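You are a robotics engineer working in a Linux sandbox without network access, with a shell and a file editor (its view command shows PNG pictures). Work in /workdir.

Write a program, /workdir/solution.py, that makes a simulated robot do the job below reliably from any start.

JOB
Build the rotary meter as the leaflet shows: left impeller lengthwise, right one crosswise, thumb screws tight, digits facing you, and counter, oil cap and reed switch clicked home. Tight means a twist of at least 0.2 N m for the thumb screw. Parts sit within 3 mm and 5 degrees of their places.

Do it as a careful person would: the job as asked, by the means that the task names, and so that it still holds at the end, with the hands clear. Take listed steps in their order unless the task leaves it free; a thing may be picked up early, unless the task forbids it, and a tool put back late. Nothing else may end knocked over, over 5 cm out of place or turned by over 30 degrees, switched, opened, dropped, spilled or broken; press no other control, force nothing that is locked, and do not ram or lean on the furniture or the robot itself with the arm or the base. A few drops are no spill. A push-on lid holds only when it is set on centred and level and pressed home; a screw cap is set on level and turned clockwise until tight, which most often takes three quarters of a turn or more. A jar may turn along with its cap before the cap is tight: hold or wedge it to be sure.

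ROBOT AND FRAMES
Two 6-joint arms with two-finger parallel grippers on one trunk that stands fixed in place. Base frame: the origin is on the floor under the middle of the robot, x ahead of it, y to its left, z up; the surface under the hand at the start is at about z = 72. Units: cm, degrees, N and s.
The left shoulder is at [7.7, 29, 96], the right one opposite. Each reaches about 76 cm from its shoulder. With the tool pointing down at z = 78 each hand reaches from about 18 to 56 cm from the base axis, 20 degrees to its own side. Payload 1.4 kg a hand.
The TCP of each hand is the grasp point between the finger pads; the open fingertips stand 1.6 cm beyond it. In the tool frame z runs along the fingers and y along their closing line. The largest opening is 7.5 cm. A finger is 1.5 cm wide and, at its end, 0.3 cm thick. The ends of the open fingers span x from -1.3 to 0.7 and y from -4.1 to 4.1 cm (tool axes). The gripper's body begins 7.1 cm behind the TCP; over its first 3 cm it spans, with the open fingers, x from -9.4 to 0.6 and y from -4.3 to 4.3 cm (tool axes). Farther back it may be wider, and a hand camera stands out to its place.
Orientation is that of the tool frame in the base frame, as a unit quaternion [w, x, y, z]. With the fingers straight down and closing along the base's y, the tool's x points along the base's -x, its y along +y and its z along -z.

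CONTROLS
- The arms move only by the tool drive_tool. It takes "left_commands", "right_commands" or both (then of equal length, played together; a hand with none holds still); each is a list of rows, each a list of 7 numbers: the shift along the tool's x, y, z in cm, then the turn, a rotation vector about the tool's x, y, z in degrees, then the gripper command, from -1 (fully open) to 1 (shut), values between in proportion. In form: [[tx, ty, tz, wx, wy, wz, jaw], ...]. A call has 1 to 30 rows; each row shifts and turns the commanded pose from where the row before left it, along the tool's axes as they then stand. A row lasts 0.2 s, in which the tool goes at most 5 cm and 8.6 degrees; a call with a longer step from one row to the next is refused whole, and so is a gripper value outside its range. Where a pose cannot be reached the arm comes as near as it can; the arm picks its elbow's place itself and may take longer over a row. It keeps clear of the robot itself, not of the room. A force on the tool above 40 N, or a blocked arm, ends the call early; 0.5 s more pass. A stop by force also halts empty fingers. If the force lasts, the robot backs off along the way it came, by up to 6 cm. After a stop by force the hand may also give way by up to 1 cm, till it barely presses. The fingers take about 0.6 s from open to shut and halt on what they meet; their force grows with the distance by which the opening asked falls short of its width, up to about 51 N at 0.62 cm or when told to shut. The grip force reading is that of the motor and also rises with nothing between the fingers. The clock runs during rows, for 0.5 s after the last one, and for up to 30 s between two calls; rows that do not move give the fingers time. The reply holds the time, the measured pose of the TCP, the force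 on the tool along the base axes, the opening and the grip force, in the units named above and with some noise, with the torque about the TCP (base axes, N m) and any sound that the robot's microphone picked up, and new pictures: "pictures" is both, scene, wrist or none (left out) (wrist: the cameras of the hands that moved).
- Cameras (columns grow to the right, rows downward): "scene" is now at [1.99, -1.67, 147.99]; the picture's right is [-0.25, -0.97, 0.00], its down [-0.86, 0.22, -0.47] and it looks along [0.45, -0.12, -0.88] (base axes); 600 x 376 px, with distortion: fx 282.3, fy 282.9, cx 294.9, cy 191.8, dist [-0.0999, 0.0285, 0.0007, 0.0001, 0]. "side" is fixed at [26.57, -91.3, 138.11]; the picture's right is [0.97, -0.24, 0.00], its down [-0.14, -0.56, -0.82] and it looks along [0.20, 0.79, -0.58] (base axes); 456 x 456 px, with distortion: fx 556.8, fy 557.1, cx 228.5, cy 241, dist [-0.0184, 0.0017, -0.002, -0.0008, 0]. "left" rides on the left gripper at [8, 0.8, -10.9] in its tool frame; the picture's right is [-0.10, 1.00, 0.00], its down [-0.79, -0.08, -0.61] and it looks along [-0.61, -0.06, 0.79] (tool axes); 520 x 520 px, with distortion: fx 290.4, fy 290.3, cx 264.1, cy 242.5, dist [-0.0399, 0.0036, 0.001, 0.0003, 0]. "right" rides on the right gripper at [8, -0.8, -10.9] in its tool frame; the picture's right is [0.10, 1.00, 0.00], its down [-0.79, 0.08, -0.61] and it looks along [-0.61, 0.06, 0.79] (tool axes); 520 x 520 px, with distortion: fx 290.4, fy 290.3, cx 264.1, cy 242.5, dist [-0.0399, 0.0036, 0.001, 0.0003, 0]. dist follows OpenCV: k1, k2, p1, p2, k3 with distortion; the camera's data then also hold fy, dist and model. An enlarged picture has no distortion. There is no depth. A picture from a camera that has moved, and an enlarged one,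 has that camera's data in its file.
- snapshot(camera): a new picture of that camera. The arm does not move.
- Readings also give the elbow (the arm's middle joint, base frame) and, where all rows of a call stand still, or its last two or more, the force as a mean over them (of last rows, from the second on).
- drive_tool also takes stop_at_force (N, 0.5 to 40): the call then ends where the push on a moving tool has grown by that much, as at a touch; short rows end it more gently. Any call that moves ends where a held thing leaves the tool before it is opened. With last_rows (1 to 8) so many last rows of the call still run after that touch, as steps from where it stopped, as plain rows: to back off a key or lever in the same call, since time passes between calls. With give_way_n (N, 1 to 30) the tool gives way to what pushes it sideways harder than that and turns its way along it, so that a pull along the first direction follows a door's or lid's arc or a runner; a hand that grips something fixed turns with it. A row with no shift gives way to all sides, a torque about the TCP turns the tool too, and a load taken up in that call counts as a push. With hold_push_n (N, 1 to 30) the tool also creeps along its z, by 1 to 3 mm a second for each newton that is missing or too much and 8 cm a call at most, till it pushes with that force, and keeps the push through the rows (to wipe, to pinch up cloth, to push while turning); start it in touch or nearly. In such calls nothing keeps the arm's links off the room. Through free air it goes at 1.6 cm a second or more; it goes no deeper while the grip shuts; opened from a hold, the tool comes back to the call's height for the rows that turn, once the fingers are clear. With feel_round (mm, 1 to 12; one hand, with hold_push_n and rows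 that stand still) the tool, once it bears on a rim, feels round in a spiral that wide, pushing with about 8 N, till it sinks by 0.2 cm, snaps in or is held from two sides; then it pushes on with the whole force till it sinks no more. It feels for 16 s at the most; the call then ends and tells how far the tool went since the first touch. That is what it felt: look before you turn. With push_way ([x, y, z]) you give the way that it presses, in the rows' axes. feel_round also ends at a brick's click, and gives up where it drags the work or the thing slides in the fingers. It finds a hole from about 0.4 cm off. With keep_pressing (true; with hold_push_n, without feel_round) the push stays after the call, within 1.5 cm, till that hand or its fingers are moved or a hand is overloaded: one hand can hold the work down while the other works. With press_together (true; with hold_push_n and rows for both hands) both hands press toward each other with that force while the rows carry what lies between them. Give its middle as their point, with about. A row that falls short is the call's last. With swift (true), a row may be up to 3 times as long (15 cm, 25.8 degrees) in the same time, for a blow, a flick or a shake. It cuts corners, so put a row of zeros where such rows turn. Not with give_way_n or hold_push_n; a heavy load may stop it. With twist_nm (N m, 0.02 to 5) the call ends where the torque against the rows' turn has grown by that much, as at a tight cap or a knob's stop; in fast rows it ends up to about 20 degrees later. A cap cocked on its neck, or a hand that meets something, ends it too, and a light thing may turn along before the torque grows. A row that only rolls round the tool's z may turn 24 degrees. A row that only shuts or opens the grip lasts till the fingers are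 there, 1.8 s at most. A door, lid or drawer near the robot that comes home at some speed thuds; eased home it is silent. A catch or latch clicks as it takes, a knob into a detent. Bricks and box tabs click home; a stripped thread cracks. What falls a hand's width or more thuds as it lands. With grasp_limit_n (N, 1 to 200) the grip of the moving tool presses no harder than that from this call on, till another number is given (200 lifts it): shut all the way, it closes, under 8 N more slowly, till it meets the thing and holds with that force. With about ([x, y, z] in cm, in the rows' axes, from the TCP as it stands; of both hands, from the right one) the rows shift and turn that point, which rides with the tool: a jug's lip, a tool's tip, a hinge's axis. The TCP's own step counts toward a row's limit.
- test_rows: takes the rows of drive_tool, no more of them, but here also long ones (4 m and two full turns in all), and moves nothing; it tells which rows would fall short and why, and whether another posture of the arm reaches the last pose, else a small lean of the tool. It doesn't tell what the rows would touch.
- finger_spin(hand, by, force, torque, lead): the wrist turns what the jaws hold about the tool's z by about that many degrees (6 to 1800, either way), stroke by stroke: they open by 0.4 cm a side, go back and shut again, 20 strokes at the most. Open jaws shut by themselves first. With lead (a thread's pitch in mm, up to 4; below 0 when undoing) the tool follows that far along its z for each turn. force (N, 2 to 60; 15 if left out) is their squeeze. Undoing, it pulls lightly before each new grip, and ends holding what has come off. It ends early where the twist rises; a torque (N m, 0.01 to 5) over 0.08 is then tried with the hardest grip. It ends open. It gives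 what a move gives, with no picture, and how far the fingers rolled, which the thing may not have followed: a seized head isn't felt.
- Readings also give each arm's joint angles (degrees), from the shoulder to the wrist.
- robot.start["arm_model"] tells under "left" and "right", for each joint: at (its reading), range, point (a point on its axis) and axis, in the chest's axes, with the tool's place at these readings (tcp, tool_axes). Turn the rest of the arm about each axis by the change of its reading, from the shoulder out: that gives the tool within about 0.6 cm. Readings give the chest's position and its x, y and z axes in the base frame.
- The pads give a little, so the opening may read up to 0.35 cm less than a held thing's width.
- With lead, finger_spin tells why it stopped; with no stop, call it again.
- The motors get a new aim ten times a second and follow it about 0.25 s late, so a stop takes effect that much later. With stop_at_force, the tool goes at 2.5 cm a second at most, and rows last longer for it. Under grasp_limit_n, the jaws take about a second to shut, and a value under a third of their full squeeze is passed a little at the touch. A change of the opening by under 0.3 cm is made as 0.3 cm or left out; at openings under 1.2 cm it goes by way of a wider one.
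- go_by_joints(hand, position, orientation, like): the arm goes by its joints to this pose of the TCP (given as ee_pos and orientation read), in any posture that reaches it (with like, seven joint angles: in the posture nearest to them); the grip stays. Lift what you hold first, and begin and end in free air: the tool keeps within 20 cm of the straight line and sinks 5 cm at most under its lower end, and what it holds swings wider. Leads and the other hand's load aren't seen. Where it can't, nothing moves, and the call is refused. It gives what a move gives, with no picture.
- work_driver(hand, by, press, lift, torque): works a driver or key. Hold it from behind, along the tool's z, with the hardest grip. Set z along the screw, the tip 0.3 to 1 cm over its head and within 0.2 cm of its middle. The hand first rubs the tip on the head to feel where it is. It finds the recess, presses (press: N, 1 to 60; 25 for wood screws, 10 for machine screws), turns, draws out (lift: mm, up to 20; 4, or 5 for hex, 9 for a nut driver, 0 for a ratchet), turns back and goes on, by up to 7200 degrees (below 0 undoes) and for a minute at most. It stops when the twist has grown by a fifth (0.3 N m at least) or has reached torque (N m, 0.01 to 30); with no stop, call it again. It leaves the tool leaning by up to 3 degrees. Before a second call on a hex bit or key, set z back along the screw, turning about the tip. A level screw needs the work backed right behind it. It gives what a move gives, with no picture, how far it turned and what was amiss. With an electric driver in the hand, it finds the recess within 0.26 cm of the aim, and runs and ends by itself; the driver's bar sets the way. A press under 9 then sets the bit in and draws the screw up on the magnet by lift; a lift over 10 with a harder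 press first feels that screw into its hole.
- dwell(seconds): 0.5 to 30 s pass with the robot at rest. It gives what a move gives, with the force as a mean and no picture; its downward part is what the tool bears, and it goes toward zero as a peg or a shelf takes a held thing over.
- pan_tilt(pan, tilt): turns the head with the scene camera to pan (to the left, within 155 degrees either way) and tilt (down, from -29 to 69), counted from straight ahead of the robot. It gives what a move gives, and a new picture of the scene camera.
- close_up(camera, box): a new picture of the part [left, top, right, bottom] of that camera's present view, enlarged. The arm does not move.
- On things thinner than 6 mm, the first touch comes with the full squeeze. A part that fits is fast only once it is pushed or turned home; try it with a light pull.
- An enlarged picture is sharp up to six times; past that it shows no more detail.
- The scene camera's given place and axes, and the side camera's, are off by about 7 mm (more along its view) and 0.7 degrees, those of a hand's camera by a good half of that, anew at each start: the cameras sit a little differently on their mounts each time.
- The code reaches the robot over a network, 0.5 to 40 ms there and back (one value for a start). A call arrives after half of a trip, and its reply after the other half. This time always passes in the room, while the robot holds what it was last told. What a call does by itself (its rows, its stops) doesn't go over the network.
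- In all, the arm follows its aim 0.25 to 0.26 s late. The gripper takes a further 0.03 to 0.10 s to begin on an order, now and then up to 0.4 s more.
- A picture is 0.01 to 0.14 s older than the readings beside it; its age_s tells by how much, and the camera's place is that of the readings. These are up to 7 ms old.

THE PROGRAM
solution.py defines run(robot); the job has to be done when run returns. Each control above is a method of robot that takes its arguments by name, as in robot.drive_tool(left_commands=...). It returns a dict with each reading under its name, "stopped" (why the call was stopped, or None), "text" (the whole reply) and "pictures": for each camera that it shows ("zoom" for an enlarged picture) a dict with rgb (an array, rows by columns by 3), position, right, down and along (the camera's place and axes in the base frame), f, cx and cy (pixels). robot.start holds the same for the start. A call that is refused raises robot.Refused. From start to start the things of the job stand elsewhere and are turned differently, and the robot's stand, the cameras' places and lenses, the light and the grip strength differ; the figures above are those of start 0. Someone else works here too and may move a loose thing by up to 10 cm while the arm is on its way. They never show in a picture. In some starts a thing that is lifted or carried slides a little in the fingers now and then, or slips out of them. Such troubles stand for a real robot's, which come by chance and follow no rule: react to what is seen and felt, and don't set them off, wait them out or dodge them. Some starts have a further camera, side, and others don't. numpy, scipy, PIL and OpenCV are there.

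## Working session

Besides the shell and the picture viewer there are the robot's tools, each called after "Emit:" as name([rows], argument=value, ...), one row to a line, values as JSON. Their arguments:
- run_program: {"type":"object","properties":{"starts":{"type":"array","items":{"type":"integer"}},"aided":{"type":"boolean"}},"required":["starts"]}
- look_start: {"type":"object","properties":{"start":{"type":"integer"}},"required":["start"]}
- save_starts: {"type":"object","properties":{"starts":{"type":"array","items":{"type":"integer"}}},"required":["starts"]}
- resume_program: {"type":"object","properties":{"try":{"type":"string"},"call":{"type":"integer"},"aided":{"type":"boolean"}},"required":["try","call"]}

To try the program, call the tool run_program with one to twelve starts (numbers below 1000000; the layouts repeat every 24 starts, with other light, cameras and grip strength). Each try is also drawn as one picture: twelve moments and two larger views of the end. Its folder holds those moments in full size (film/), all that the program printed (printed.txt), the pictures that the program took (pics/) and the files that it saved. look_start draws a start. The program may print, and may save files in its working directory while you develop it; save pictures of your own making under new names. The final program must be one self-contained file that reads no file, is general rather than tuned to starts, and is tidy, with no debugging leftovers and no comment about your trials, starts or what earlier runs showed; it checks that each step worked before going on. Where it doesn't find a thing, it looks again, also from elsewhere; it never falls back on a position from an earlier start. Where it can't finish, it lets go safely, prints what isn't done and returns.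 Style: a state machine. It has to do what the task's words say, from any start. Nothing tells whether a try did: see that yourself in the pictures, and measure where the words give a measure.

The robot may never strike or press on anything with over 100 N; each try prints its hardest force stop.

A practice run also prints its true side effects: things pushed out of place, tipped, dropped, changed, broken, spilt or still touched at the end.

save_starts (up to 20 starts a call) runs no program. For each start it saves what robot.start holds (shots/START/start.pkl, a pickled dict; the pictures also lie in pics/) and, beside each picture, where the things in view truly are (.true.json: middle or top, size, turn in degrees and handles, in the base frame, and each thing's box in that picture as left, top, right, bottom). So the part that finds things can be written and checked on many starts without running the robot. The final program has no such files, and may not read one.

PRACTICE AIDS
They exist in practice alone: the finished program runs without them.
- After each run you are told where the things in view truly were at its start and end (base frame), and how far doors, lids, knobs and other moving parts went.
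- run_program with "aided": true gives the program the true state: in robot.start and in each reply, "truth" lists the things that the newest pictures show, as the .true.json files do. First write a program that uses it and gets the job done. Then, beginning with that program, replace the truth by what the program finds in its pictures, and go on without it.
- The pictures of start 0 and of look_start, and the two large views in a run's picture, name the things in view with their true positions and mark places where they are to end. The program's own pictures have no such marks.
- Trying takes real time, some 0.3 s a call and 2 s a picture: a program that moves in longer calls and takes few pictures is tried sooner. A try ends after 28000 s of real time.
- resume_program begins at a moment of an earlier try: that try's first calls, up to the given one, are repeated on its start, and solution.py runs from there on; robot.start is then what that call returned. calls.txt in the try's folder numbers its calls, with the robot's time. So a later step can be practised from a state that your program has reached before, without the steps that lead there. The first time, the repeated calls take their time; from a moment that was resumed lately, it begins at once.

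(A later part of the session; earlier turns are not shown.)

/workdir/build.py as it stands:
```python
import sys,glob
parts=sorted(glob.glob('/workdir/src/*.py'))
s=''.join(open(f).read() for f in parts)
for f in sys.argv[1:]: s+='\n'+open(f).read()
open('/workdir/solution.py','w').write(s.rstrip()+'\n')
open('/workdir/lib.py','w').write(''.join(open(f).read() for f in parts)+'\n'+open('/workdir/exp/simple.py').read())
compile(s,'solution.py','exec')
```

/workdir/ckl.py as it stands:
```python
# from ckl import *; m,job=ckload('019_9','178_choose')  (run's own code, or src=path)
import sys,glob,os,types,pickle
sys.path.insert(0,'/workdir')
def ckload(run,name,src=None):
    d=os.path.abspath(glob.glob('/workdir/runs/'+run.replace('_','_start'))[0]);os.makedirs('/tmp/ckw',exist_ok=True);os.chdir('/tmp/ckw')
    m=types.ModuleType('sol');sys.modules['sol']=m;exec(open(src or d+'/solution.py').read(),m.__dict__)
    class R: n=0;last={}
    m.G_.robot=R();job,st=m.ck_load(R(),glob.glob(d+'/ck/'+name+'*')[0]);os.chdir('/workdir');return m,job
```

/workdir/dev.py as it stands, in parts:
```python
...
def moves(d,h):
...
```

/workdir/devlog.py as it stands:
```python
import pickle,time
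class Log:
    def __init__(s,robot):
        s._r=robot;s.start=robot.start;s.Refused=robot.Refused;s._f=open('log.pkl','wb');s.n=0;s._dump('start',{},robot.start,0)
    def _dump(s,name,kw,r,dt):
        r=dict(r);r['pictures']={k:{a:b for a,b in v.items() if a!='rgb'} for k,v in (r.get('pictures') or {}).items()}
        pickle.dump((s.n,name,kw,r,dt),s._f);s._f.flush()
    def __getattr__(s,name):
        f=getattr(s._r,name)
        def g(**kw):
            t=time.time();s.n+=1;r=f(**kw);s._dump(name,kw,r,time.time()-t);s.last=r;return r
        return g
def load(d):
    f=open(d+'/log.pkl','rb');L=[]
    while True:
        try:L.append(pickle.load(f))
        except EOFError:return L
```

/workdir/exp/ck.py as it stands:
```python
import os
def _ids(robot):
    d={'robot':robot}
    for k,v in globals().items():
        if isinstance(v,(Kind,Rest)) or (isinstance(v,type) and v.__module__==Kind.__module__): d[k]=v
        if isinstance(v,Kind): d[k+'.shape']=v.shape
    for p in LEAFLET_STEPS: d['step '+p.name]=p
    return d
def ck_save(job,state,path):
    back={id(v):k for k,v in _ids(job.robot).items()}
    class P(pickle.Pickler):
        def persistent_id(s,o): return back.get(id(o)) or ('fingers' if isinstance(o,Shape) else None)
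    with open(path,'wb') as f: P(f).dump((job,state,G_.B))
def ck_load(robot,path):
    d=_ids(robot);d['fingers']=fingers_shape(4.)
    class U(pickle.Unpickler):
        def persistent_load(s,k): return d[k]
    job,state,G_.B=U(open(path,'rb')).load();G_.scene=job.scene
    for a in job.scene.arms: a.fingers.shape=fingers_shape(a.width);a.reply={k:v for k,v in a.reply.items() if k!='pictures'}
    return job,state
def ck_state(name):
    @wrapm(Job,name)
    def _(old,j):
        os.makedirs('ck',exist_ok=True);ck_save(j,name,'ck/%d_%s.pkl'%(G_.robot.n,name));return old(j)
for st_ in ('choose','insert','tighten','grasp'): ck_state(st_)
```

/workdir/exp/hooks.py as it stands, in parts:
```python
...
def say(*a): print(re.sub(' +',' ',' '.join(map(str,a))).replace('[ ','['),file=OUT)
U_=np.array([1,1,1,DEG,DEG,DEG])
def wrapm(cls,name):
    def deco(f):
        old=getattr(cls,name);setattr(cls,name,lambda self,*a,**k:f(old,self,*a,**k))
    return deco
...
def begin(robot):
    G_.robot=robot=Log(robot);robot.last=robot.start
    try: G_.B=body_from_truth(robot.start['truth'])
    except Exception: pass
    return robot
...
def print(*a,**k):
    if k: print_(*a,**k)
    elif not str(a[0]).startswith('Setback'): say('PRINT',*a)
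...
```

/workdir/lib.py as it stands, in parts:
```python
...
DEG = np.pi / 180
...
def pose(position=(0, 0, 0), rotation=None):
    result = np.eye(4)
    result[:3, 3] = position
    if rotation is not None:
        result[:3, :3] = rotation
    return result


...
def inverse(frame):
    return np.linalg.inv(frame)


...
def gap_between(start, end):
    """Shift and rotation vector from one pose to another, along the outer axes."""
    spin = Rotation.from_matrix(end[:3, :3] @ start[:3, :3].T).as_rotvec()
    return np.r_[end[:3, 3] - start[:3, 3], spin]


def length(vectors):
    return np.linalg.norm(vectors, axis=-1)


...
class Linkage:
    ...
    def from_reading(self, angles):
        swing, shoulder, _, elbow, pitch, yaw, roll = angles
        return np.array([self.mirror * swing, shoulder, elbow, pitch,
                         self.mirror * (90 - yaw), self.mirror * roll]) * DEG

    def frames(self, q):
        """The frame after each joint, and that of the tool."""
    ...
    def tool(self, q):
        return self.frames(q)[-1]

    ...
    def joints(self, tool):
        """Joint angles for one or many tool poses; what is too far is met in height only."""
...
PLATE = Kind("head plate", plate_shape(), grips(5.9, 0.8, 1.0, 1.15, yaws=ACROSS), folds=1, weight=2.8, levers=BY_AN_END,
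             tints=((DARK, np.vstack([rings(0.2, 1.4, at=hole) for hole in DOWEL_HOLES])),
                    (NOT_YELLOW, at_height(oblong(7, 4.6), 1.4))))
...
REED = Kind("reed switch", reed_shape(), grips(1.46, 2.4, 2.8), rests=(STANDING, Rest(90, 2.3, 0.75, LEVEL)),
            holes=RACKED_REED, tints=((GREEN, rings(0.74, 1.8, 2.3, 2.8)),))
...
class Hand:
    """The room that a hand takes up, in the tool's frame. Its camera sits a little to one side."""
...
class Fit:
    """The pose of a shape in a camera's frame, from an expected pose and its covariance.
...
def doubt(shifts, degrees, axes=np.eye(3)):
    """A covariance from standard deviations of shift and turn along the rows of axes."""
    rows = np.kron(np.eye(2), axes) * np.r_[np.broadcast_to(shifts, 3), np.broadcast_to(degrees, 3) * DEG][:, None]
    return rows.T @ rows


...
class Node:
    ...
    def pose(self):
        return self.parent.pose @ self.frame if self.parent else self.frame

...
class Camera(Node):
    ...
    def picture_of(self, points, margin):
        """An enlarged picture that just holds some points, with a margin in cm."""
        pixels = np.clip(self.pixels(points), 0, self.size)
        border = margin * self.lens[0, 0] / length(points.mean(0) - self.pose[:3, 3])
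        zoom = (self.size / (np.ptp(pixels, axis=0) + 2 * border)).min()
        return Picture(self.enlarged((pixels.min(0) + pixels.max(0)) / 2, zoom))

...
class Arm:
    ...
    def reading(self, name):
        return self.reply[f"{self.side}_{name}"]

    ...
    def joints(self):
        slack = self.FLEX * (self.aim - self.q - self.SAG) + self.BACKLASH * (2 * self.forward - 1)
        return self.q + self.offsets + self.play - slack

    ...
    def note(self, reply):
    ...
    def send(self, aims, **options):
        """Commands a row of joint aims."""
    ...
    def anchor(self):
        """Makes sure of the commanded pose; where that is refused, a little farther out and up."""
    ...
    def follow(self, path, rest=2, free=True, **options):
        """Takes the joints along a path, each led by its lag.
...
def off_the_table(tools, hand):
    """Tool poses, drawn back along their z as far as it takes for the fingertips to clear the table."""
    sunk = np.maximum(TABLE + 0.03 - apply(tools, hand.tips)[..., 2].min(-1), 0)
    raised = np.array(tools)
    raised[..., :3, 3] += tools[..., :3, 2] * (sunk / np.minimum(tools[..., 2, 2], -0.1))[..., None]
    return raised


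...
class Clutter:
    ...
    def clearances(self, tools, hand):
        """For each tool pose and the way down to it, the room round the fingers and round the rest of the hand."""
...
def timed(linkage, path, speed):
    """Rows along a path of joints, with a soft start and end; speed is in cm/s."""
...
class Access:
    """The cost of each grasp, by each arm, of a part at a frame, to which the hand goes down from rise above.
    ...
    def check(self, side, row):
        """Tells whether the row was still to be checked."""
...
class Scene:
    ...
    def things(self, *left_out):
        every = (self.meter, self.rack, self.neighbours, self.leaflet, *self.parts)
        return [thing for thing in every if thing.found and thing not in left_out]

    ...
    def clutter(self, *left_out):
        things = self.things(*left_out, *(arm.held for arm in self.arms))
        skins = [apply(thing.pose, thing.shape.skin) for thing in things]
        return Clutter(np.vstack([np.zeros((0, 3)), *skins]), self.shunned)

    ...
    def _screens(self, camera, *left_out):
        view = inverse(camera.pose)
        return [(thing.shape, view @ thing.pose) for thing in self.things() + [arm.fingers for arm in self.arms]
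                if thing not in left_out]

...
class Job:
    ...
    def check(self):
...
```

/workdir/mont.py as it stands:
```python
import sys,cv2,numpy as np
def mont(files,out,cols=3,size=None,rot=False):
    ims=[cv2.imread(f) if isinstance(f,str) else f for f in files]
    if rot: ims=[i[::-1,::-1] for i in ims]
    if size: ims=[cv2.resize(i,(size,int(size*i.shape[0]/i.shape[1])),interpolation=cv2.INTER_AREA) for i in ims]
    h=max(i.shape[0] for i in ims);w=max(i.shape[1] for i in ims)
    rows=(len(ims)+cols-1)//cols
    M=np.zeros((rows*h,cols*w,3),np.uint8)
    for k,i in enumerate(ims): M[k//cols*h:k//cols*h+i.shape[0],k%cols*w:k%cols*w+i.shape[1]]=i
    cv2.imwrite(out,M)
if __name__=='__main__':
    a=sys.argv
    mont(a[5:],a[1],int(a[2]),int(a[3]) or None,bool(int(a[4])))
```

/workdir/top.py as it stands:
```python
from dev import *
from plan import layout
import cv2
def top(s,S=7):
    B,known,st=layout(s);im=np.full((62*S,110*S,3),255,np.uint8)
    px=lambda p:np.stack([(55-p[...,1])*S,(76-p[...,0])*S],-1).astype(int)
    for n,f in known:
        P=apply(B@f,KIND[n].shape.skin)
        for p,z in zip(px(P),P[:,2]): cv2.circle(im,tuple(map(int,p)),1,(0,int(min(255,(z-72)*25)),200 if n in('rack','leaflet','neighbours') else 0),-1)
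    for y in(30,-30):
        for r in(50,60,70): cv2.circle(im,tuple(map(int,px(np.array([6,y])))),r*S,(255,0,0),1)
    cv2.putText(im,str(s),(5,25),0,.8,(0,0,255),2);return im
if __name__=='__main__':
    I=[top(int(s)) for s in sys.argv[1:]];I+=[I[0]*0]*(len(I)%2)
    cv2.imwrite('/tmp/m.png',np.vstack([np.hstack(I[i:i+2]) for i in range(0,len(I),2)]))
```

```bash
cd /workdir && cat > /tmp/t.py <<'EOF'
from dev import *
X=[]
for d in sorted(glob.glob('runs/0[12][0-9]_start*')):
  for h in('left','right'):
    try: M=moves(d,h)
    except Exception: continue
    for m in M:
        k=m['k'];g=gap_between(k.tool(m['q']*DEG),k.tool(m['A'][-1]*DEG));st=m['r']['stopped']
        if len(m['A'])in(7,8,9) and abs(m['A'][-1]-m['A'][-3]).max()<.01 and length(g[:3])>5.5: X.append((round(length(g[:3]),1),round(length(g[3:])/DEG),(m['A'][-1]-m['q'])[1:5].round(),m['r'][h+'_ft_force'][2],'snap' in m['r']['text'],d[5:],m['n'],(st or '')[-12:]))
for x in sorted(X,key=lambda x:-x[0])[:16]: print(*x)
EOF
./py /tmp/t.py; sed -n '/PLAN oil cap/,$p' runs/025_start58/out.txt | sed -n '/CHECK/,$p' | cut -c1-160 | head -30; ls runs/025_start58/ck | sort -n | tail -4
```

```text
15.2 28 [ 7.  5. 16.  5.] 1.4 False 019_start5 1284 measured one
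14.5 29 [ 6.  4. 18. -4.] 0.7 True 025_start56 709 measured one
13.1 22 [9. 5. 7. 6.] 22.9 True 023_start26 558 
13.1 22 [ 10.   4.   4. -14.] 24.0 True 025_start51 672 
12.6 20 [8. 4. 8. 5.] 17.6 False 013_start0 221 
12.6 24 [10.  6.  8. -2.] 29.3 False 014_start0 363 
12.4 22 [ 7.  5. 10.  0.] 21.7 False 013_start0 142 
12.4 23 [ 7.  4. 11.  3.] 17.7 True 022_start29 704 
11.4 19 [ 9.  6.  2. -9.] 29.0 False 014_start0 308 
11.4 21 [ 8.  5.  6. -7.] 23.7 True 019_start5 601 
11.0 18 [8. 5. 5. 3.] 22.4 False 013_start21 148 
10.7 19 [7. 4. 8. 0.] 18.9 True 025_start51 739 
10.7 20 [ 4.  3. 12.  2.] 0.1 False 025_start56 609 measured one
10.7 20 [ 4.  3. 13.  2.] 1.4 False 025_start56 636 measured one
10.6 17 [8. 4. 4. 3.] 22.9 False 013_start0 112 
10.5 19 [  8.   4.   4. -10.] 25.1 True 022_start24 673 
CHECK #609 t1022
	#610 r cover m0.87 n223 s1.1 [-0.05 0.1 -0.06 0.15 0.08 0.09] 
	#610 r counter m0.92 n145 s0.8 [-0. 0.02 -0.01 -0.07 -0.06 -0.14] 
	#611 r cap m0.86 n144 s0.5 [-0.01 -0.03 0.08 -0.3 0.01 0.1 ] 
	= oil cap [-0.01 0. 0.05 -0.3 0.01 0.1 ] TRUE [2.5 1.3 12.2] foot 11.3 yaw 25 tilt 0 belief [2.52 1.36 12.07] yaw 10 tilt 0
CHOOSE #611 t1022
	#615 l cover m0.75 n27 s1.5 [0.05 0.15 0. -0.07 0.2 0.12] 
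	#615 l counter m0.00 n0 s0.0 [0. 0. 0. 0. 0. -0.] REJ
FOUND reed switch 4.5 TRUE [-9.2 14.1 0.7] foot -0.3 yaw -167 tilt 90 belief [-9.29 13.91 0.7 ] yaw -166 tilt 90
PLAN reed switch -> reed switch left cinf w1.46 pinch [0. 0. 2.4] rel-140 [-36. 90. 80. -80. 10. 90.] [-49. 122. 24. -178. 25. -34.]
SETBACK #615 t1038 no hand gets at the reed switch
SURVEY #615 t1038
	#625 s body m0.78 n489 s2.0 [0.09 -0.01 -0.21 -0.14 0.09 -0.09] 
FOUND reed switch 4.7 TRUE [-9.2 14.1 0.7] foot -0.3 yaw -167 tilt 90 belief [-9.2 14.03 0.74] yaw -166 tilt 90
MISSING [] leaflet True
CALIBRATE #625 t1048
CHOOSE #625 t1048
	#627 l cover m0.75 n27 s1.2 [0.03 0.11 -0.05 -0.03 0.15 0.09] 
	#627 l counter m0.00 n0 s0.0 [0. -0. -0. 0. -0. 0.] REJ
FOUND reed switch 4.1 TRUE [-9.2 14.1 0.7] foot -0.3 yaw -167 tilt 90 belief [-9.29 13.96 0.71] yaw -166 tilt 90
PLAN reed switch -> reed switch left cinf w1.46 pinch [0. 0. 2.4] rel-140 [-36. 91. 80. -80. 11. 90.] [-49. 122. 24. -178. 25. -34.]
SETBACK #627 t1063 no hand gets at the reed switch
GIVE_UP #627 t1063
FINISH #627 t1063
PRINT Not done: reed switch
END #628 t1073 cpu 244
590_grasp.pkl
601_insert.pkl
611_choose.pkl
625_choose.pkl
```

```bash
cd /workdir && cat > /tmp/t.py <<'EOF'
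from ckl import *
import numpy as np
m,job=ckload('025_58','625');s=job.scene;DEG=m.DEG
t=[p for p in s.things() if p.kind.name=='reed switch'][0];rows=[(g,p) for g in m.REED.grips for p in g.pitches]
print(t.pose.round(2),[a.offsets/DEG for a in s.arms])
for name,cl in(('built',s.clutter(t)),('bare',s.clutter(*s.parts))):
    A=m.Access(s.arms,cl,m.REED,t.pose,2.5);pre=A.costs.copy()
    for i in range(2):
        for r in range(len(rows)): A.check(i,r)
    print(name)
    for k in np.argsort(A.costs.ravel())[:6]:
        i,r,c=np.unravel_index(k,A.costs.shape);print('  ',i,rows[r][0].frame[2,3],rows[r][1],c*10,pre[i,r,c].round(1),A.costs[i,r,c].round(1),(s.arms[i].linkage.joints(A.tools[r,c])/DEG).round())
for k in np.argsort(pre.ravel())[:40:4]:
    i,r,c=np.unravel_index(k,A.costs.shape);h=m.Hand(1.86,s.arms[i].linkage.mirror);T=m.off_the_table(A.tools[r,c][None],h)
    print('  ',i,rows[r][0].frame[2,3],rows[r][1],c*10,pre[i,r,c].round(1),A.costs[i,r,c].round(1),(s.arms[i].linkage.joints(A.tools[r,c])/DEG).round(),m.length((T[0]-A.tools[r,c])[:3,3]).round(2),A.grasps.spare[r].round(2),np.ravel(s.clutter(t).clearances(T,h)))
EOF
./py /tmp/t.py; ./py top.py 10 18
```

```text
[[-0.25 -0.    0.97 58.47]
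 [ 0.97  0.    0.25 -1.59]
 [-0.    1.    0.   72.51]
 [ 0.    0.    0.    1.  ]] [array([ 0.22,  1.88, -2.48,  3.02,  0.01,  5.05]), array([ 0.29,  0.42, -0.01,  0.25, -1.48,  3.44])]
built
   0 2.4 -140 0 inf inf [-36.  91.  79. -80.  11.  90.]
   0 2.4 -140 10 inf inf [-37.  86.  83. -73.  11.  96.]
   0 2.4 -140 20 8.6 inf [-37.  82.  86. -65.  13. 103.]
   0 2.4 -140 30 7.1 inf [-37.  79.  87. -56.  15. 109.]
   0 2.4 -140 40 inf inf [-38.  76.  86. -47.  18. 114.]
   0 2.4 -140 50 inf inf [-39.  74.  84. -37.  21. 120.]
bare
   1 2.8 120 280 5.1 31.1 [26. 81. 32. 35.  3. 15.]
   1 2.4 120 280 3.5 521.2 [26. 79. 37. 33.  3. 15.]
   1 2.8 140 120 inf inf [  38.  139.   24. -117.  -37. -173.]
   1 2.8 140 130 inf inf [  40.  136.   24. -114.  -45. -166.]
   1 2.8 140 140 inf inf [  42.  133.   24. -109.  -52. -158.]
   1 2.8 140 150 inf inf [  43.  129.   24. -101.  -59. -148.]
   1 2.4 130 270 0.5 inf [ 30.  70.  59.  12. -10.  12.] 0.51 0.77 [ 2.8  -0.93]
   1 2.8 135 270 0.7 inf [ 30.  67.  67.   2. -11.  11.] 0.56 0.84 [ 2.65 -0.93]
   1 2.4 140 270 0.7 inf [ 31.  65.  76. -10. -12.  11.] 0.62 0.91 [ 2.62 -0.76]
   1 2.8 135 260 0.8 inf [ 33.  70.  62.   6. -20.   7.] 0.85 0.84 [ 2.25 -1.09]
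   0 2.4 140 260 0.9 inf [-35.  70.  63.   4.  31. -42.] 0.94 0.91 [ 2.22 -1.  ]
   1 2.4 125 290 1.0 inf [24. 71. 58. 13. 11. 19.] 0.96 0.72 [ 2.66 -1.01]
   1 2.4 130 290 1.0 inf [24. 67. 67.  2.  9. 20.] 1.05 0.77 [ 2.66 -1.09]
   0 2.4 135 250 1.1 inf [-32.  67.  70.  -2.  21. -47.] 1.15 0.84 [ 1.82 -0.46]
   1 2.4 135 250 1.2 inf [ 36.  73.  58.   9. -29.   2.] 1.15 0.84 [ 1.82 -0.78]
   1 2.8 135 290 1.2 inf [24. 66. 73. -7.  7. 21.] 1.14 0.84 [ 2.66 -0.88]
```

View /tmp/m.png

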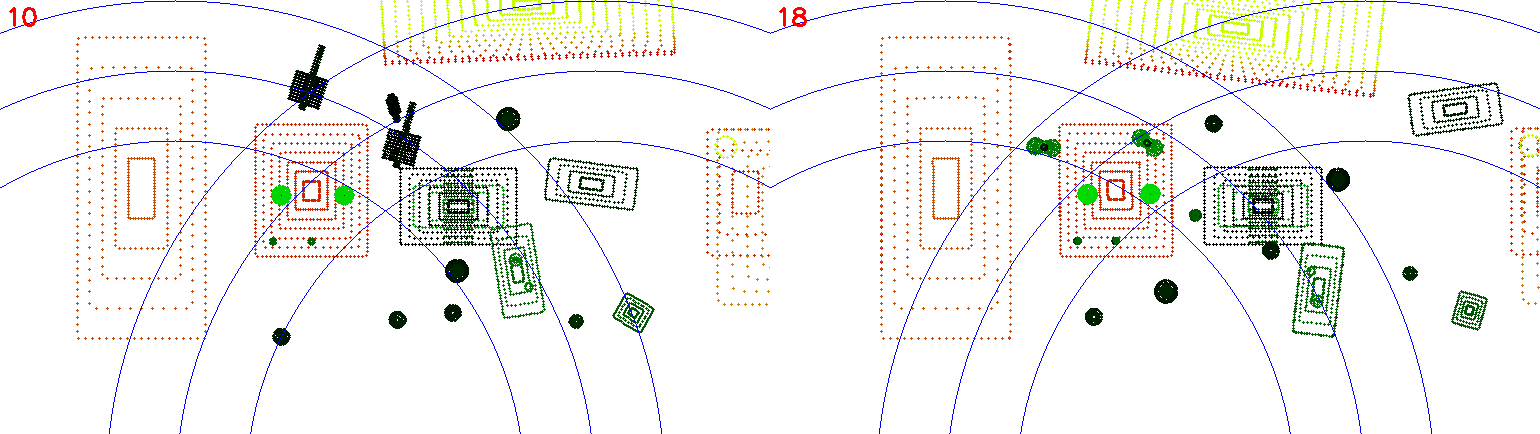

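```bash
cd /workdir && cat > exp/r2.py <<'EOF'
def run(robot):
    robot=begin(robot)
    try:
        j,st=ck_load(robot,'/workdir/runs/025_start42/ck/198_choose.pkl');s=j.scene;a=s.arms[1];k=a.linkage
        def watch(tag,n=8):
            Q=[]
            for i in range(n):
                r=robot.dwell(seconds=.5+.037*i);a.note(r);Q.append(np.r_[r['t'],(a.q-a.aim)[:5]/DEG,r['right_ft_force'][0]])
            Q=np.array(Q);say(tag,a.aim/DEG,'mean',Q[:,1:].mean(0),'sd',Q[:,1:].std(0));return Q
        for q in watch('start',14): say(q)
        q0=a.joints
        for d in([0,-4,0,0,0,0],[0,-4,0,0,0,60],[0,-4,0,-30,0,100],[0,-9,8,-30,0,100],[0,-9,8,0,0,0],[0,-14,16,0,0,0],[0,-24,0,0,0,0],[0,-4,-8,0,0,0],[0,-4,-8,-30,0,100]):
            try: a.follow(timed(k,np.linspace(a.joints,q0+np.array(d)*DEG,20),8))
            except Stopped as e: say(e)
            watch(str(d))
    except Exception: say(traceback.format_exc())
EOF
python3 build.py devlog.py exp/simple.py exp/hooks.py exp/ck.py exp/r2.py
```

```text
(no output)
```

Emit:
resume_program(try="025_start42", call=198, aided=true)

```text
start 42: the program ran to its end; ended at 475 s after 97 calls; force stops 0; side effects: none; picture: runs/026_start42/film.png
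truly, at the start (base frame, cm): impeller middle [55.0, 15.9, 76.7], turned -96.0 degrees; dowel pin middle [41.5, 11.0, 74.2], turned -90.0 degrees; ball bearing middle [58.3, -8.5, 72.6], turned -80.0 degrees; timing gear middle [34.3, -1.6, 72.7], turned 150.0 degrees; impeller middle [55.5, 1.0, 77.6], turned -125.0 degrees; dowel pin middle [41.5, 5.5, 74.2], turned -90.0 degrees; ball bearing middle [40.1, -16.6, 72.6], turned 155.0 degrees; timing gear middle [50.2, -26.3, 72.7], turned -138.0 degrees; head plate middle [60.3, -43.1, 72.7], turned -83.0 degrees; magnet coupling middle [30.6, 8.7, 72.6], turned 120.0 degrees; gear cover middle [34.4, -23.4, 74.5], turned -7.0 degrees; thumb screw middle [48.1, 9.8, 76.6], turned -90.0 degrees; thumb screw middle [48.1, 0.8, 76.6], turned -90.0 degrees; oil cap middle [36.8, -36.5, 72.9], turned -92.0 degrees; counter middle [31.5, -45.0, 73.8], turned -16.0 degrees; reed switch middle [45.2, -5.8, 74.0], turned 7.0 degrees
truly, at the end (base frame, cm): impeller middle [46.5, -17.1, 77.7], turned 180.0 degrees; dowel pin middle [48.3, -20.1, 78.5], turned -91.0 degrees; ball bearing middle [58.3, -8.5, 72.6], turned -80.0 degrees; timing gear middle [34.3, -1.6, 72.7], turned 150.0 degrees; impeller middle [46.5, -13.9, 77.7], turned -91.0 degrees; dowel pin middle [48.3, -10.9, 78.5], turned -91.0 degrees; ball bearing middle [40.1, -16.6, 72.6], turned 155.0 degrees; timing gear middle [50.2, -26.3, 72.7], turned -138.0 degrees; head plate middle [60.9, -43.4, 72.7], turned -85.0 degrees; magnet coupling middle [30.6, 8.7, 72.6], turned 120.0 degrees; gear cover middle [34.4, -23.4, 74.5], turned -7.0 degrees; thumb screw middle [48.1, 9.8, 76.6], turned -90.0 degrees; thumb screw middle [48.1, 0.8, 76.6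], turned -90.0 degrees; oil cap middle [36.8, -36.5, 72.9], turned -92.0 degrees; counter middle [31.5, -45.0, 73.8], turned -16.0 degrees; reed switch middle [45.2, -5.8, 74.0], turned 7.0 degrees
```

```bash
cd /workdir; grep -v TEXT runs/026_start42/out.txt | cut -c1-200; grep TEXT runs/026_start42/out.txt | head -2
```

```text
start [-6.43 68.29 44.38 57.95 -6.88 -105.36] mean [-0.27 0.88 -1.66 1.02 -0.02 5.64] sd [0.04 0.02 0.1 0.02 0.01 0.54]
[334.1 -0.33 0.9 -1.8 1.04 -0.01 5.9 ]
[335.1 -0.33 0.9 -1.8 1.04 -0.01 6.5 ]
[336.2 -0.32 0.9 -1.79 1.06 -0.01 6.1 ]
[337.4 -0.29 0.88 -1.72 1.03 -0.03 6.2 ]
[338.5 -0.29 0.88 -1.71 1.04 -0.03 5.9 ]
[339.7 -0.28 0.89 -1.7 1.04 -0.03 6.2 ]
[340.9 -0.27 0.89 -1.68 1.02 -0.01 5.8 ]
[342.2 -0.26 0.86 -1.6 1. -0.01 5.3 ]
[343.5 -0.26 0.87 -1.6 1. -0.01 5.6 ]
[344.8 -0.25 0.87 -1.59 1.01 -0.01 4.5 ]
[346.2 -0.24 0.87 -1.59 1.01 -0.01 4.8 ]
[347.6 -0.23 0.88 -1.58 1.02 -0. 5.5 ]
[349. -0.19 0.85 -1.52 0.99 -0.02 5.4 ]
[350.5 -0.18 0.85 -1.51 1. -0.02 5.2 ]
[0, -4, 0, 0, 0, 0] [-6.61 64.82 42.72 58.76 -6.9 -105.41] mean [-0.02 -0.01 1.12 -0.49 0. -4.72] sd [0.03 0.18 0.62 0.19 0.01 0.92]
[0, -4, 0, 0, 0, 60] [-6.61 64.78 42.68 58.85 -6.9 -45.3 ] mean [0. 0.88 -0.37 0.71 -0. -1.79] sd [0. 0.04 0.05 0.04 0. 1.46]
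[0, -4, 0, -30, 0, 100] [-6.6 64.82 42.63 28.94 -6.9 -5.28] mean [0. -0.09 1.53 -0.24 0.2 -2.48] sd [0.01 0.01 0.04 0.01 0. 0.55]
[0, -9, 8, -30, 0, 100] [-6.57 59.81 50.66 28.94 -6.83 -5.33] mean [-0.08 -0.07 1.6 0.55 -0.15 -2.81] sd [0.01 0.01 0.04 0.01 0. 0.46]
[0, -9, 8, 0, 0, 0] [-6.47 59.8 50.68 58.95 -6.75 -105.38] mean [-0.09 0.5 -0.27 -0. 0.37 4.71] sd [0. 0.02 0.05 0.01 0. 0.8 ]
[0, -14, 16, 0, 0, 0] [-6.49 54.81 58.67 58.95 -6.77 -105.32] mean [0.01 0.41 0.68 0.78 -0.13 -0.84] sd [0.02 0.01 0.02 0.02 0.01 0.34]
[0, -24, 0, 0, 0, 0] [-6.44 44.86 42.67 58.98 -6.74 -105.33] mean [0.08 0.15 0.39 -0.78 0.25 6.19] sd [0. 0.01 0.05 0.01 0. 0.54]
[0, -4, -8, 0, 0, 0] [-6.54 64.81 34.72 58.95 -6.81 -105.32] mean [0.02 0.92 -0.48 0.51 -0.09 7.84] sd [0. 0.02 0.04 0.01 0. 0.74]
[0, -4, -8, -30, 0, 100] [-6.51 64.87 34.63 28.96 -6.73 -5.28] mean [-0. -1.46 0.88 -0.99 0.23 -10.3 ] sd [0. 0.03 0.06 0.01 0. 0.65]
```

```bash
cd /workdir && cat > exp/r2.py <<'EOF'
def run(robot):
    robot=begin(robot)
    try:
        j,st=ck_load(robot,'/workdir/runs/025_start42/ck/198_choose.pkl');s=j.scene;a=s.arms[1];k=a.linkage
        p=[t for t in s.things() if t.kind is PLATE][0]
        def show(tag): say(tag,a.reply['t'],(a.q-a.aim)[:5]/DEG,a.reading('ft_force'))
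        def see():
            pic=a.camera.picture_of(p.corners,2);f=Fit(pic,p.shape,inverse(a.camera.pose)@p.pose,doubt(.8,2),s._screens(a.camera,p)[-1:])
            say('   plate %.2f'%f.match,gap_between(p.pose,a.camera.pose@f.frame)/U_)
        def probe():
            show('moved');see()
            for n in(1,2,3,4): a.send([a.aim]*n);show(' zero%d'%n)
            see();a.note(robot.dwell(seconds=2));show(' dwell');see()
        probe();q0=a.joints
        for d in([1,2,-8,3,-5,3],[0,-5,8,-27,-5,60],[0,-5,8,-27,-5,145],[0,-2,0,0,0,0]):
            a.anchor();show('anchor')
            try: a.follow(timed(k,np.linspace(a.joints,q0+np.array(d)*DEG,20),8))
            except Stopped as e: say(e)
            say(d,a.aim/DEG);probe()
    except Exception: say(traceback.format_exc())
EOF
python3 build.py devlog.py exp/simple.py exp/hooks.py exp/ck.py exp/r2.py
```

```text
(no output)
```

Emit:
resume_program(try="025_start42", call=198, aided=true)

```text
start 42: the program ran to its end; ended at 398 s after 50 calls; force stops 0; side effects: none; picture: runs/027_start42/film.png
truly, at the start (base frame, cm): impeller middle [55.0, 15.9, 76.7], turned -96.0 degrees; dowel pin middle [41.5, 11.0, 74.2], turned -90.0 degrees; ball bearing middle [58.3, -8.5, 72.6], turned -80.0 degrees; timing gear middle [34.3, -1.6, 72.7], turned 150.0 degrees; impeller middle [55.5, 1.0, 77.6], turned -125.0 degrees; dowel pin middle [41.5, 5.5, 74.2], turned -90.0 degrees; ball bearing middle [40.1, -16.6, 72.6], turned 155.0 degrees; timing gear middle [50.2, -26.3, 72.7], turned -138.0 degrees; head plate middle [60.3, -43.1, 72.7], turned -83.0 degrees; magnet coupling middle [30.6, 8.7, 72.6], turned 120.0 degrees; gear cover middle [34.4, -23.4, 74.5], turned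 -7.0 degrees; thumb screw middle [48.1, 9.8, 76.6], turned -90.0 degrees; thumb screw middle [48.1, 0.8, 76.6], turned -90.0 degrees; oil cap middle [36.8, -36.5, 72.9], turned -92.0 degrees; counter middle [31.5, -45.0, 73.8], turned -16.0 degrees; reed switch middle [45.2, -5.8, 74.0], turned 7.0 degrees
truly, at the end (base frame, cm): impeller middle [46.5, -17.1, 77.7], turned 180.0 degrees; dowel pin middle [48.3, -20.1, 78.5], turned -91.0 degrees; ball bearing middle [58.3, -8.5, 72.6], turned -80.0 degrees; timing gear middle [34.3, -1.6, 72.7], turned 150.0 degrees; impeller middle [46.5, -13.9, 77.7], turned -91.0 degrees; ball bearing middle [40.1, -16.6, 72.6], turned 155.0 degrees; timing gear middle [50.2, -26.3, 72.7], turned -138.0 degrees; head plate middle [60.9, -43.4, 72.7], turned -85.0 degrees; magnet coupling middle [30.6, 8.7, 72.6], turned 120.0 degrees; gear cover middle [34.4, -23.4, 74.5], turned -7.0 degrees; thumb screw middle [48.1, 9.8, 76.6], turned -90.0 degrees; thumb screw middle [48.1, 0.8, 76.6], turned -90.0 degrees; oil cap middle [36.8, -36.5, 72.9], turned -92.0 degrees; counter middle [31.5, -45.0, 73.8], turned -16.0 degrees; reed switch middle [45.2, -5.8, 74.0], turned 7.0 degrees; measuring tube middle [55.0, -53.5, 77.8], turned -90.0 degrees
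```

```bash
cd /workdir; grep -v TEXT runs/027_start42/out.txt | cut -c1-200; grep TEXT runs/027_start42/out.txt | head -2
```

```text
moved 333.1 [-0.33 0.85 -1.91 1. -0.01] [4.4, -1.6, 1.9]
 plate 0.83 [0.01 -0.01 0.01 -0.02 -0. 0.01]
 zero1 334.0 [-0.34 0.9 -1.8 1.04 -0.02] [5.8, -1.3, 0.6]
 zero2 334.9 [-0.34 0.9 -1.8 1.04 -0.01] [5.1, -0.6, 0.0]
 zero3 336.1 [-0.33 0.91 -1.79 1.05 -0.01] [6.3, -1.6, 0.3]
 zero4 337.4 [-0.3 0.89 -1.72 1.02 -0.03] [5.7, -1.0, 0.1]
 plate 0.85 [-0.01 -0.03 0.01 -0.1 0.03 0. ]
 dwell 340.0 [-0.27 0.89 -1.71 1.04 -0.02] [5.4, -1.6, 0.7]
 plate 0.85 [-0.01 -0.02 0.02 -0.1 0.03 0.01]
anchor 340.9 [-0.06 -0.31 0.25 -0.34 0.02] [-8.3, -0.1, 0.0]
[1, 2, -8, 3, -5, 3] [-5.63 70.85 34.4 61.88 -11.9 -102.3 ]
moved 343.2 [-0.06 -0.24 0.49 -0.5 -0.1 ] [-8.2, 0.6, -0.9]
 plate 0.83 [1.21 -0.39 0.57 -0.34 -0.63 -0.09]
 zero1 344.1 [-0.05 -0.25 -0. -0.38 -0.1 ] [-9.2, 1.0, -0.2]
 zero2 345.1 [-0.05 -0.22 -0.08 -0.37 -0.09] [-7.3, 0.1, -1.2]
 zero3 346.2 [-0.05 -0.22 -0.11 -0.31 -0.09] [-7.4, 1.1, -0.8]
 zero4 347.5 [-0.05 -0.22 -0.12 -0.32 -0.09] [-7.6, 0.4, 0.0]
 plate 0.83 [0.97 -0.37 0.24 -0.26 0.11 -0.08]
 dwell 350.2 [-0.04 -0.2 -0.2 -0.31 -0.09] [-6.8, -0.1, -0.9]
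 plate 0.83 [0.99 -0.38 0.25 -0.27 0.1 -0.08]
anchor 351.2 [-0.03 0.8 -0.28 0.67 -0.01] [-0.4, 0.1, -0.6]
[0, -5, 8, -27, -5, 60] [-6.67 63.88 50.43 31.94 -11.75 -45.29]
moved 356.7 [0.1 0.84 0.17 0.25 0.36] [8.5, -0.7, -0.8]
 plate 0.81 [-0.35 -0.51 0.16 -0.44 -0.47 -0.13]
 zero1 357.7 [0.08 0.82 0.27 0.17 0.35] [5.3, -0.1, -0.9]
 zero2 358.6 [0.08 0.82 0.27 0.17 0.35] [6.9, -0.5, 0.0]
 zero3 359.7 [0.07 0.76 0.37 0.14 0.36] [6.4, -0.9, -0.8]
 zero4 361.1 [0.07 0.75 0.37 0.14 0.36] [5.7, -0.9, -0.3]
 plate 0.81 [-0.37 -0.52 0.15 -0.43 -0.47 -0.15]
 dwell 363.8 [0.07 0.74 0.38 0.15 0.36] [6.5, 0.1, -0.8]
 plate 0.81 [-0.37 -0.51 0.15 -0.43 -0.44 -0.14]
anchor 364.8 [0.07 0.42 0.13 0.18 -0.01] [7.4, -0.2, -0.1]
[0, -5, 8, -27, -5, 145] [-6.64 63.87 50.45 31.97 -11.79 39.72]
moved 372.0 [0.03 0.25 -0.38 0.29 -0.31] [7.5, -0.9, 0.5]
 plate 0.81 [-0.24 -0.29 0.09 -0.15 -0.37 0.01]
 zero1 373.1 [0.03 0.24 -0.25 0.32 -0.31] [7.5, -0.2, 0.0]
 zero2 374.0 [0.03 0.24 -0.24 0.33 -0.31] [6.5, -0.4, 0.6]
 zero3 375.1 [0.03 0.21 -0.18 0.31 -0.31] [6.3, -0.5, -0.5]
 zero4 376.4 [0.03 0.22 -0.17 0.32 -0.31] [6.6, -0.6, 0.4]
 plate 0.82 [-0.28 -0.26 0.11 -0.15 -0.15 0.03]
 dwell 379.2 [0.03 0.22 -0.15 0.33 -0.31] [6.7, -0.4, 0.0]
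 plate 0.83 [-0.28 -0.27 0.11 -0.16 -0.2 0.03]
anchor 380.2 [0.01 -0. 0.86 -0.13 -0.1 ] [-6.7, 0.5, -0.2]
[0, -2, 0, 0, 0, 0] [-6.6 66.84 42.45 58.95 -6.76 -105.37]
moved 391.0 [0.02 0.8 -0.73 0.65 0.17] [3.8, -0.5, -1.4]
 plate 0.84 [0.08 -0.34 0.15 -0.37 -0.02 -0.23]
 zero1 391.9 [0.02 0.79 -0.73 0.66 0.17] [5.5, -0.4, -0.3]
 zero2 392.9 [0.02 0.79 -0.73 0.66 0.17] [4.8, 0.1, 0.9]
 zero3 394.0 [0.02 0.78 -0.73 0.67 0.17] [5.3, 0.1, -0.5]
 zero4 395.3 [0.02 0.76 -0.66 0.64 0.17] [3.9, -1.4, -0.3]
 plate 0.84 [0.07 -0.34 0.15 -0.38 -0.02 -0.23]
 dwell 398.0 [0.02 0.76 -0.65 0.65 0.17] [4.5, -0.6, -0.1]
 plate 0.84 [0.07 -0.34 0.15 -0.38 0. -0.23]
```

```bash
cd /workdir && cat > /tmp/t.py <<'EOF'
from dev import *
for d,h in(('runs/025_start42','right'),('runs/025_start49','right'),('runs/025_start51','right')):
    M=sorted(moves(d,h),key=lambda m:m['q'][2]);last=0
    for m in M:
        if m['q'][2]<last*1.17: continue
        last=m['q'][2];k=m['k'];r=m['r'];q=k.from_reading(r[h+'_joint angles'])
        print(d[-2:],m['n'],(q/DEG).round(),(q/DEG-m['q'])[1:4].round(1),np.array(r[h+'_elbow'])-k.frames(q)[2][:3,3])
EOF
./py /tmp/t.py
```

```text
42 217 [ -7.  61.  32.  62. -12.  10.] [-0.1  0.1  0. ] [-0.   -0.04 -0.04]
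42 197 [  -7.   69.   42.   59.   -7. -105.] [-0.  -0.1  0.2] [ 0.04 -0.04 -0.04]
42 215 [ -7.  66.  50.  32. -12.  40.] [-0. -0.  0.] [0.02 0.04 0.02]
42 25 [17. 38. 63. 74.  1. 36.] [ 0.  -0.1  0.2] [ 0.06 -0.03 -0.04]
42 126 [ 50.  48.  77.  33. -17.  46.] [-0. -0.  0.] [ 0.06 -0.02 -0.04]
42 151 [ 28.  33.  95.  26. -11.  25.] [-0.   0.2 -0.1] [ 0.   -0.03 -0.  ]
42 72 [ 19.  25. 111.  16.  20. -48.] [-0.1  0.2 -0.2] [0.01 0.02 0.03]
49 144 [29. 78. 35. 17. -4. -1.] [-0.1  0.1 -0.1] [ 0.06 -0.03 -0.03]
49 98 [29. 74. 41. 14. -4. -2.] [-0.2  0.3 -0.2] [ 0.06 -0.   -0.08]
49 44 [-1. 76. 50. 29. 32. 68.] [-0.   0.1 -0. ] [ 0.04 -0.02  0.03]
49 29 [ 16.  40.  59.  71.  -2. -39.] [ 0.1 -0.   0.1] [-0.02 -0.04 -0.02]
49 3 [14. 11. 88. 80.  1. 14.] [-0.1  0.2 -0.1] [-0.01 -0.01 -0.02]
49 172 [-51. -10. 108.  59.   8. -15.] [-0.   0.1 -0. ] [ 0.04 -0.    0.  ]
49 163 [ 20.  29. 132.  -1.  45. -60.] [-0.   0.  -0.2] [ 0.01 -0.06 -0.  ]
51 28 [ 18.  60.  31.  80.   0. -35.] [-0.2  0.4 -0.2] [-0.01 -0.03  0.  ]
51 110 [-3. 69. 40. 77. 46. 86.] [-0.5  0.9 -0.5] [ 0.06  0.07 -0.  ]
51 545 [ 0. 68. 46. 67. 37. 92.] [-0.2  0.2 -0.2] [0.07 0.03 0.02]
51 88 [ 50.  67.  55.  52. -38.  80.] [-0.2  0.4 -0.2] [ 0.02 -0.03  0.05]
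51 411 [18. 50. 64. 42. -3. 12.] [-0.1  0.3 -0.2] [ 0.06  0.05 -0.  ]
51 441 [  48.   56.   76.   51.    5. -100.] [-0.2  0.2 -0.2] [ 0.05  0.09 -0.01]
51 431 [  7.  43.  89.  45.   4. -62.] [-0.1  0.   0. ] [ 0.05 -0.02  0.02]
51 294 [ 32.  41. 106.  24.  18. -54.] [-0.   0.1 -0.1] [0.01 0.05 0.01]
51 399 [  9.  22. 127.  23. -22.  68.] [ 0.1 -0.1  0.2] [ 0.01 -0.02 -0.  ]
```

```bash
cd /workdir && wc -l src/*.py
```

```text
    94 src/a_geom.py
    72 src/b_kin.py
   139 src/c_shape.py
   319 src/d_parts.py
   372 src/e_picture.py
   156 src/f_belief.py
   271 src/g_arm.py
   303 src/h_plan.py
   252 src/i_scene.py
   337 src/j_transfer.py
   183 src/k_job.py
  2498 total
```

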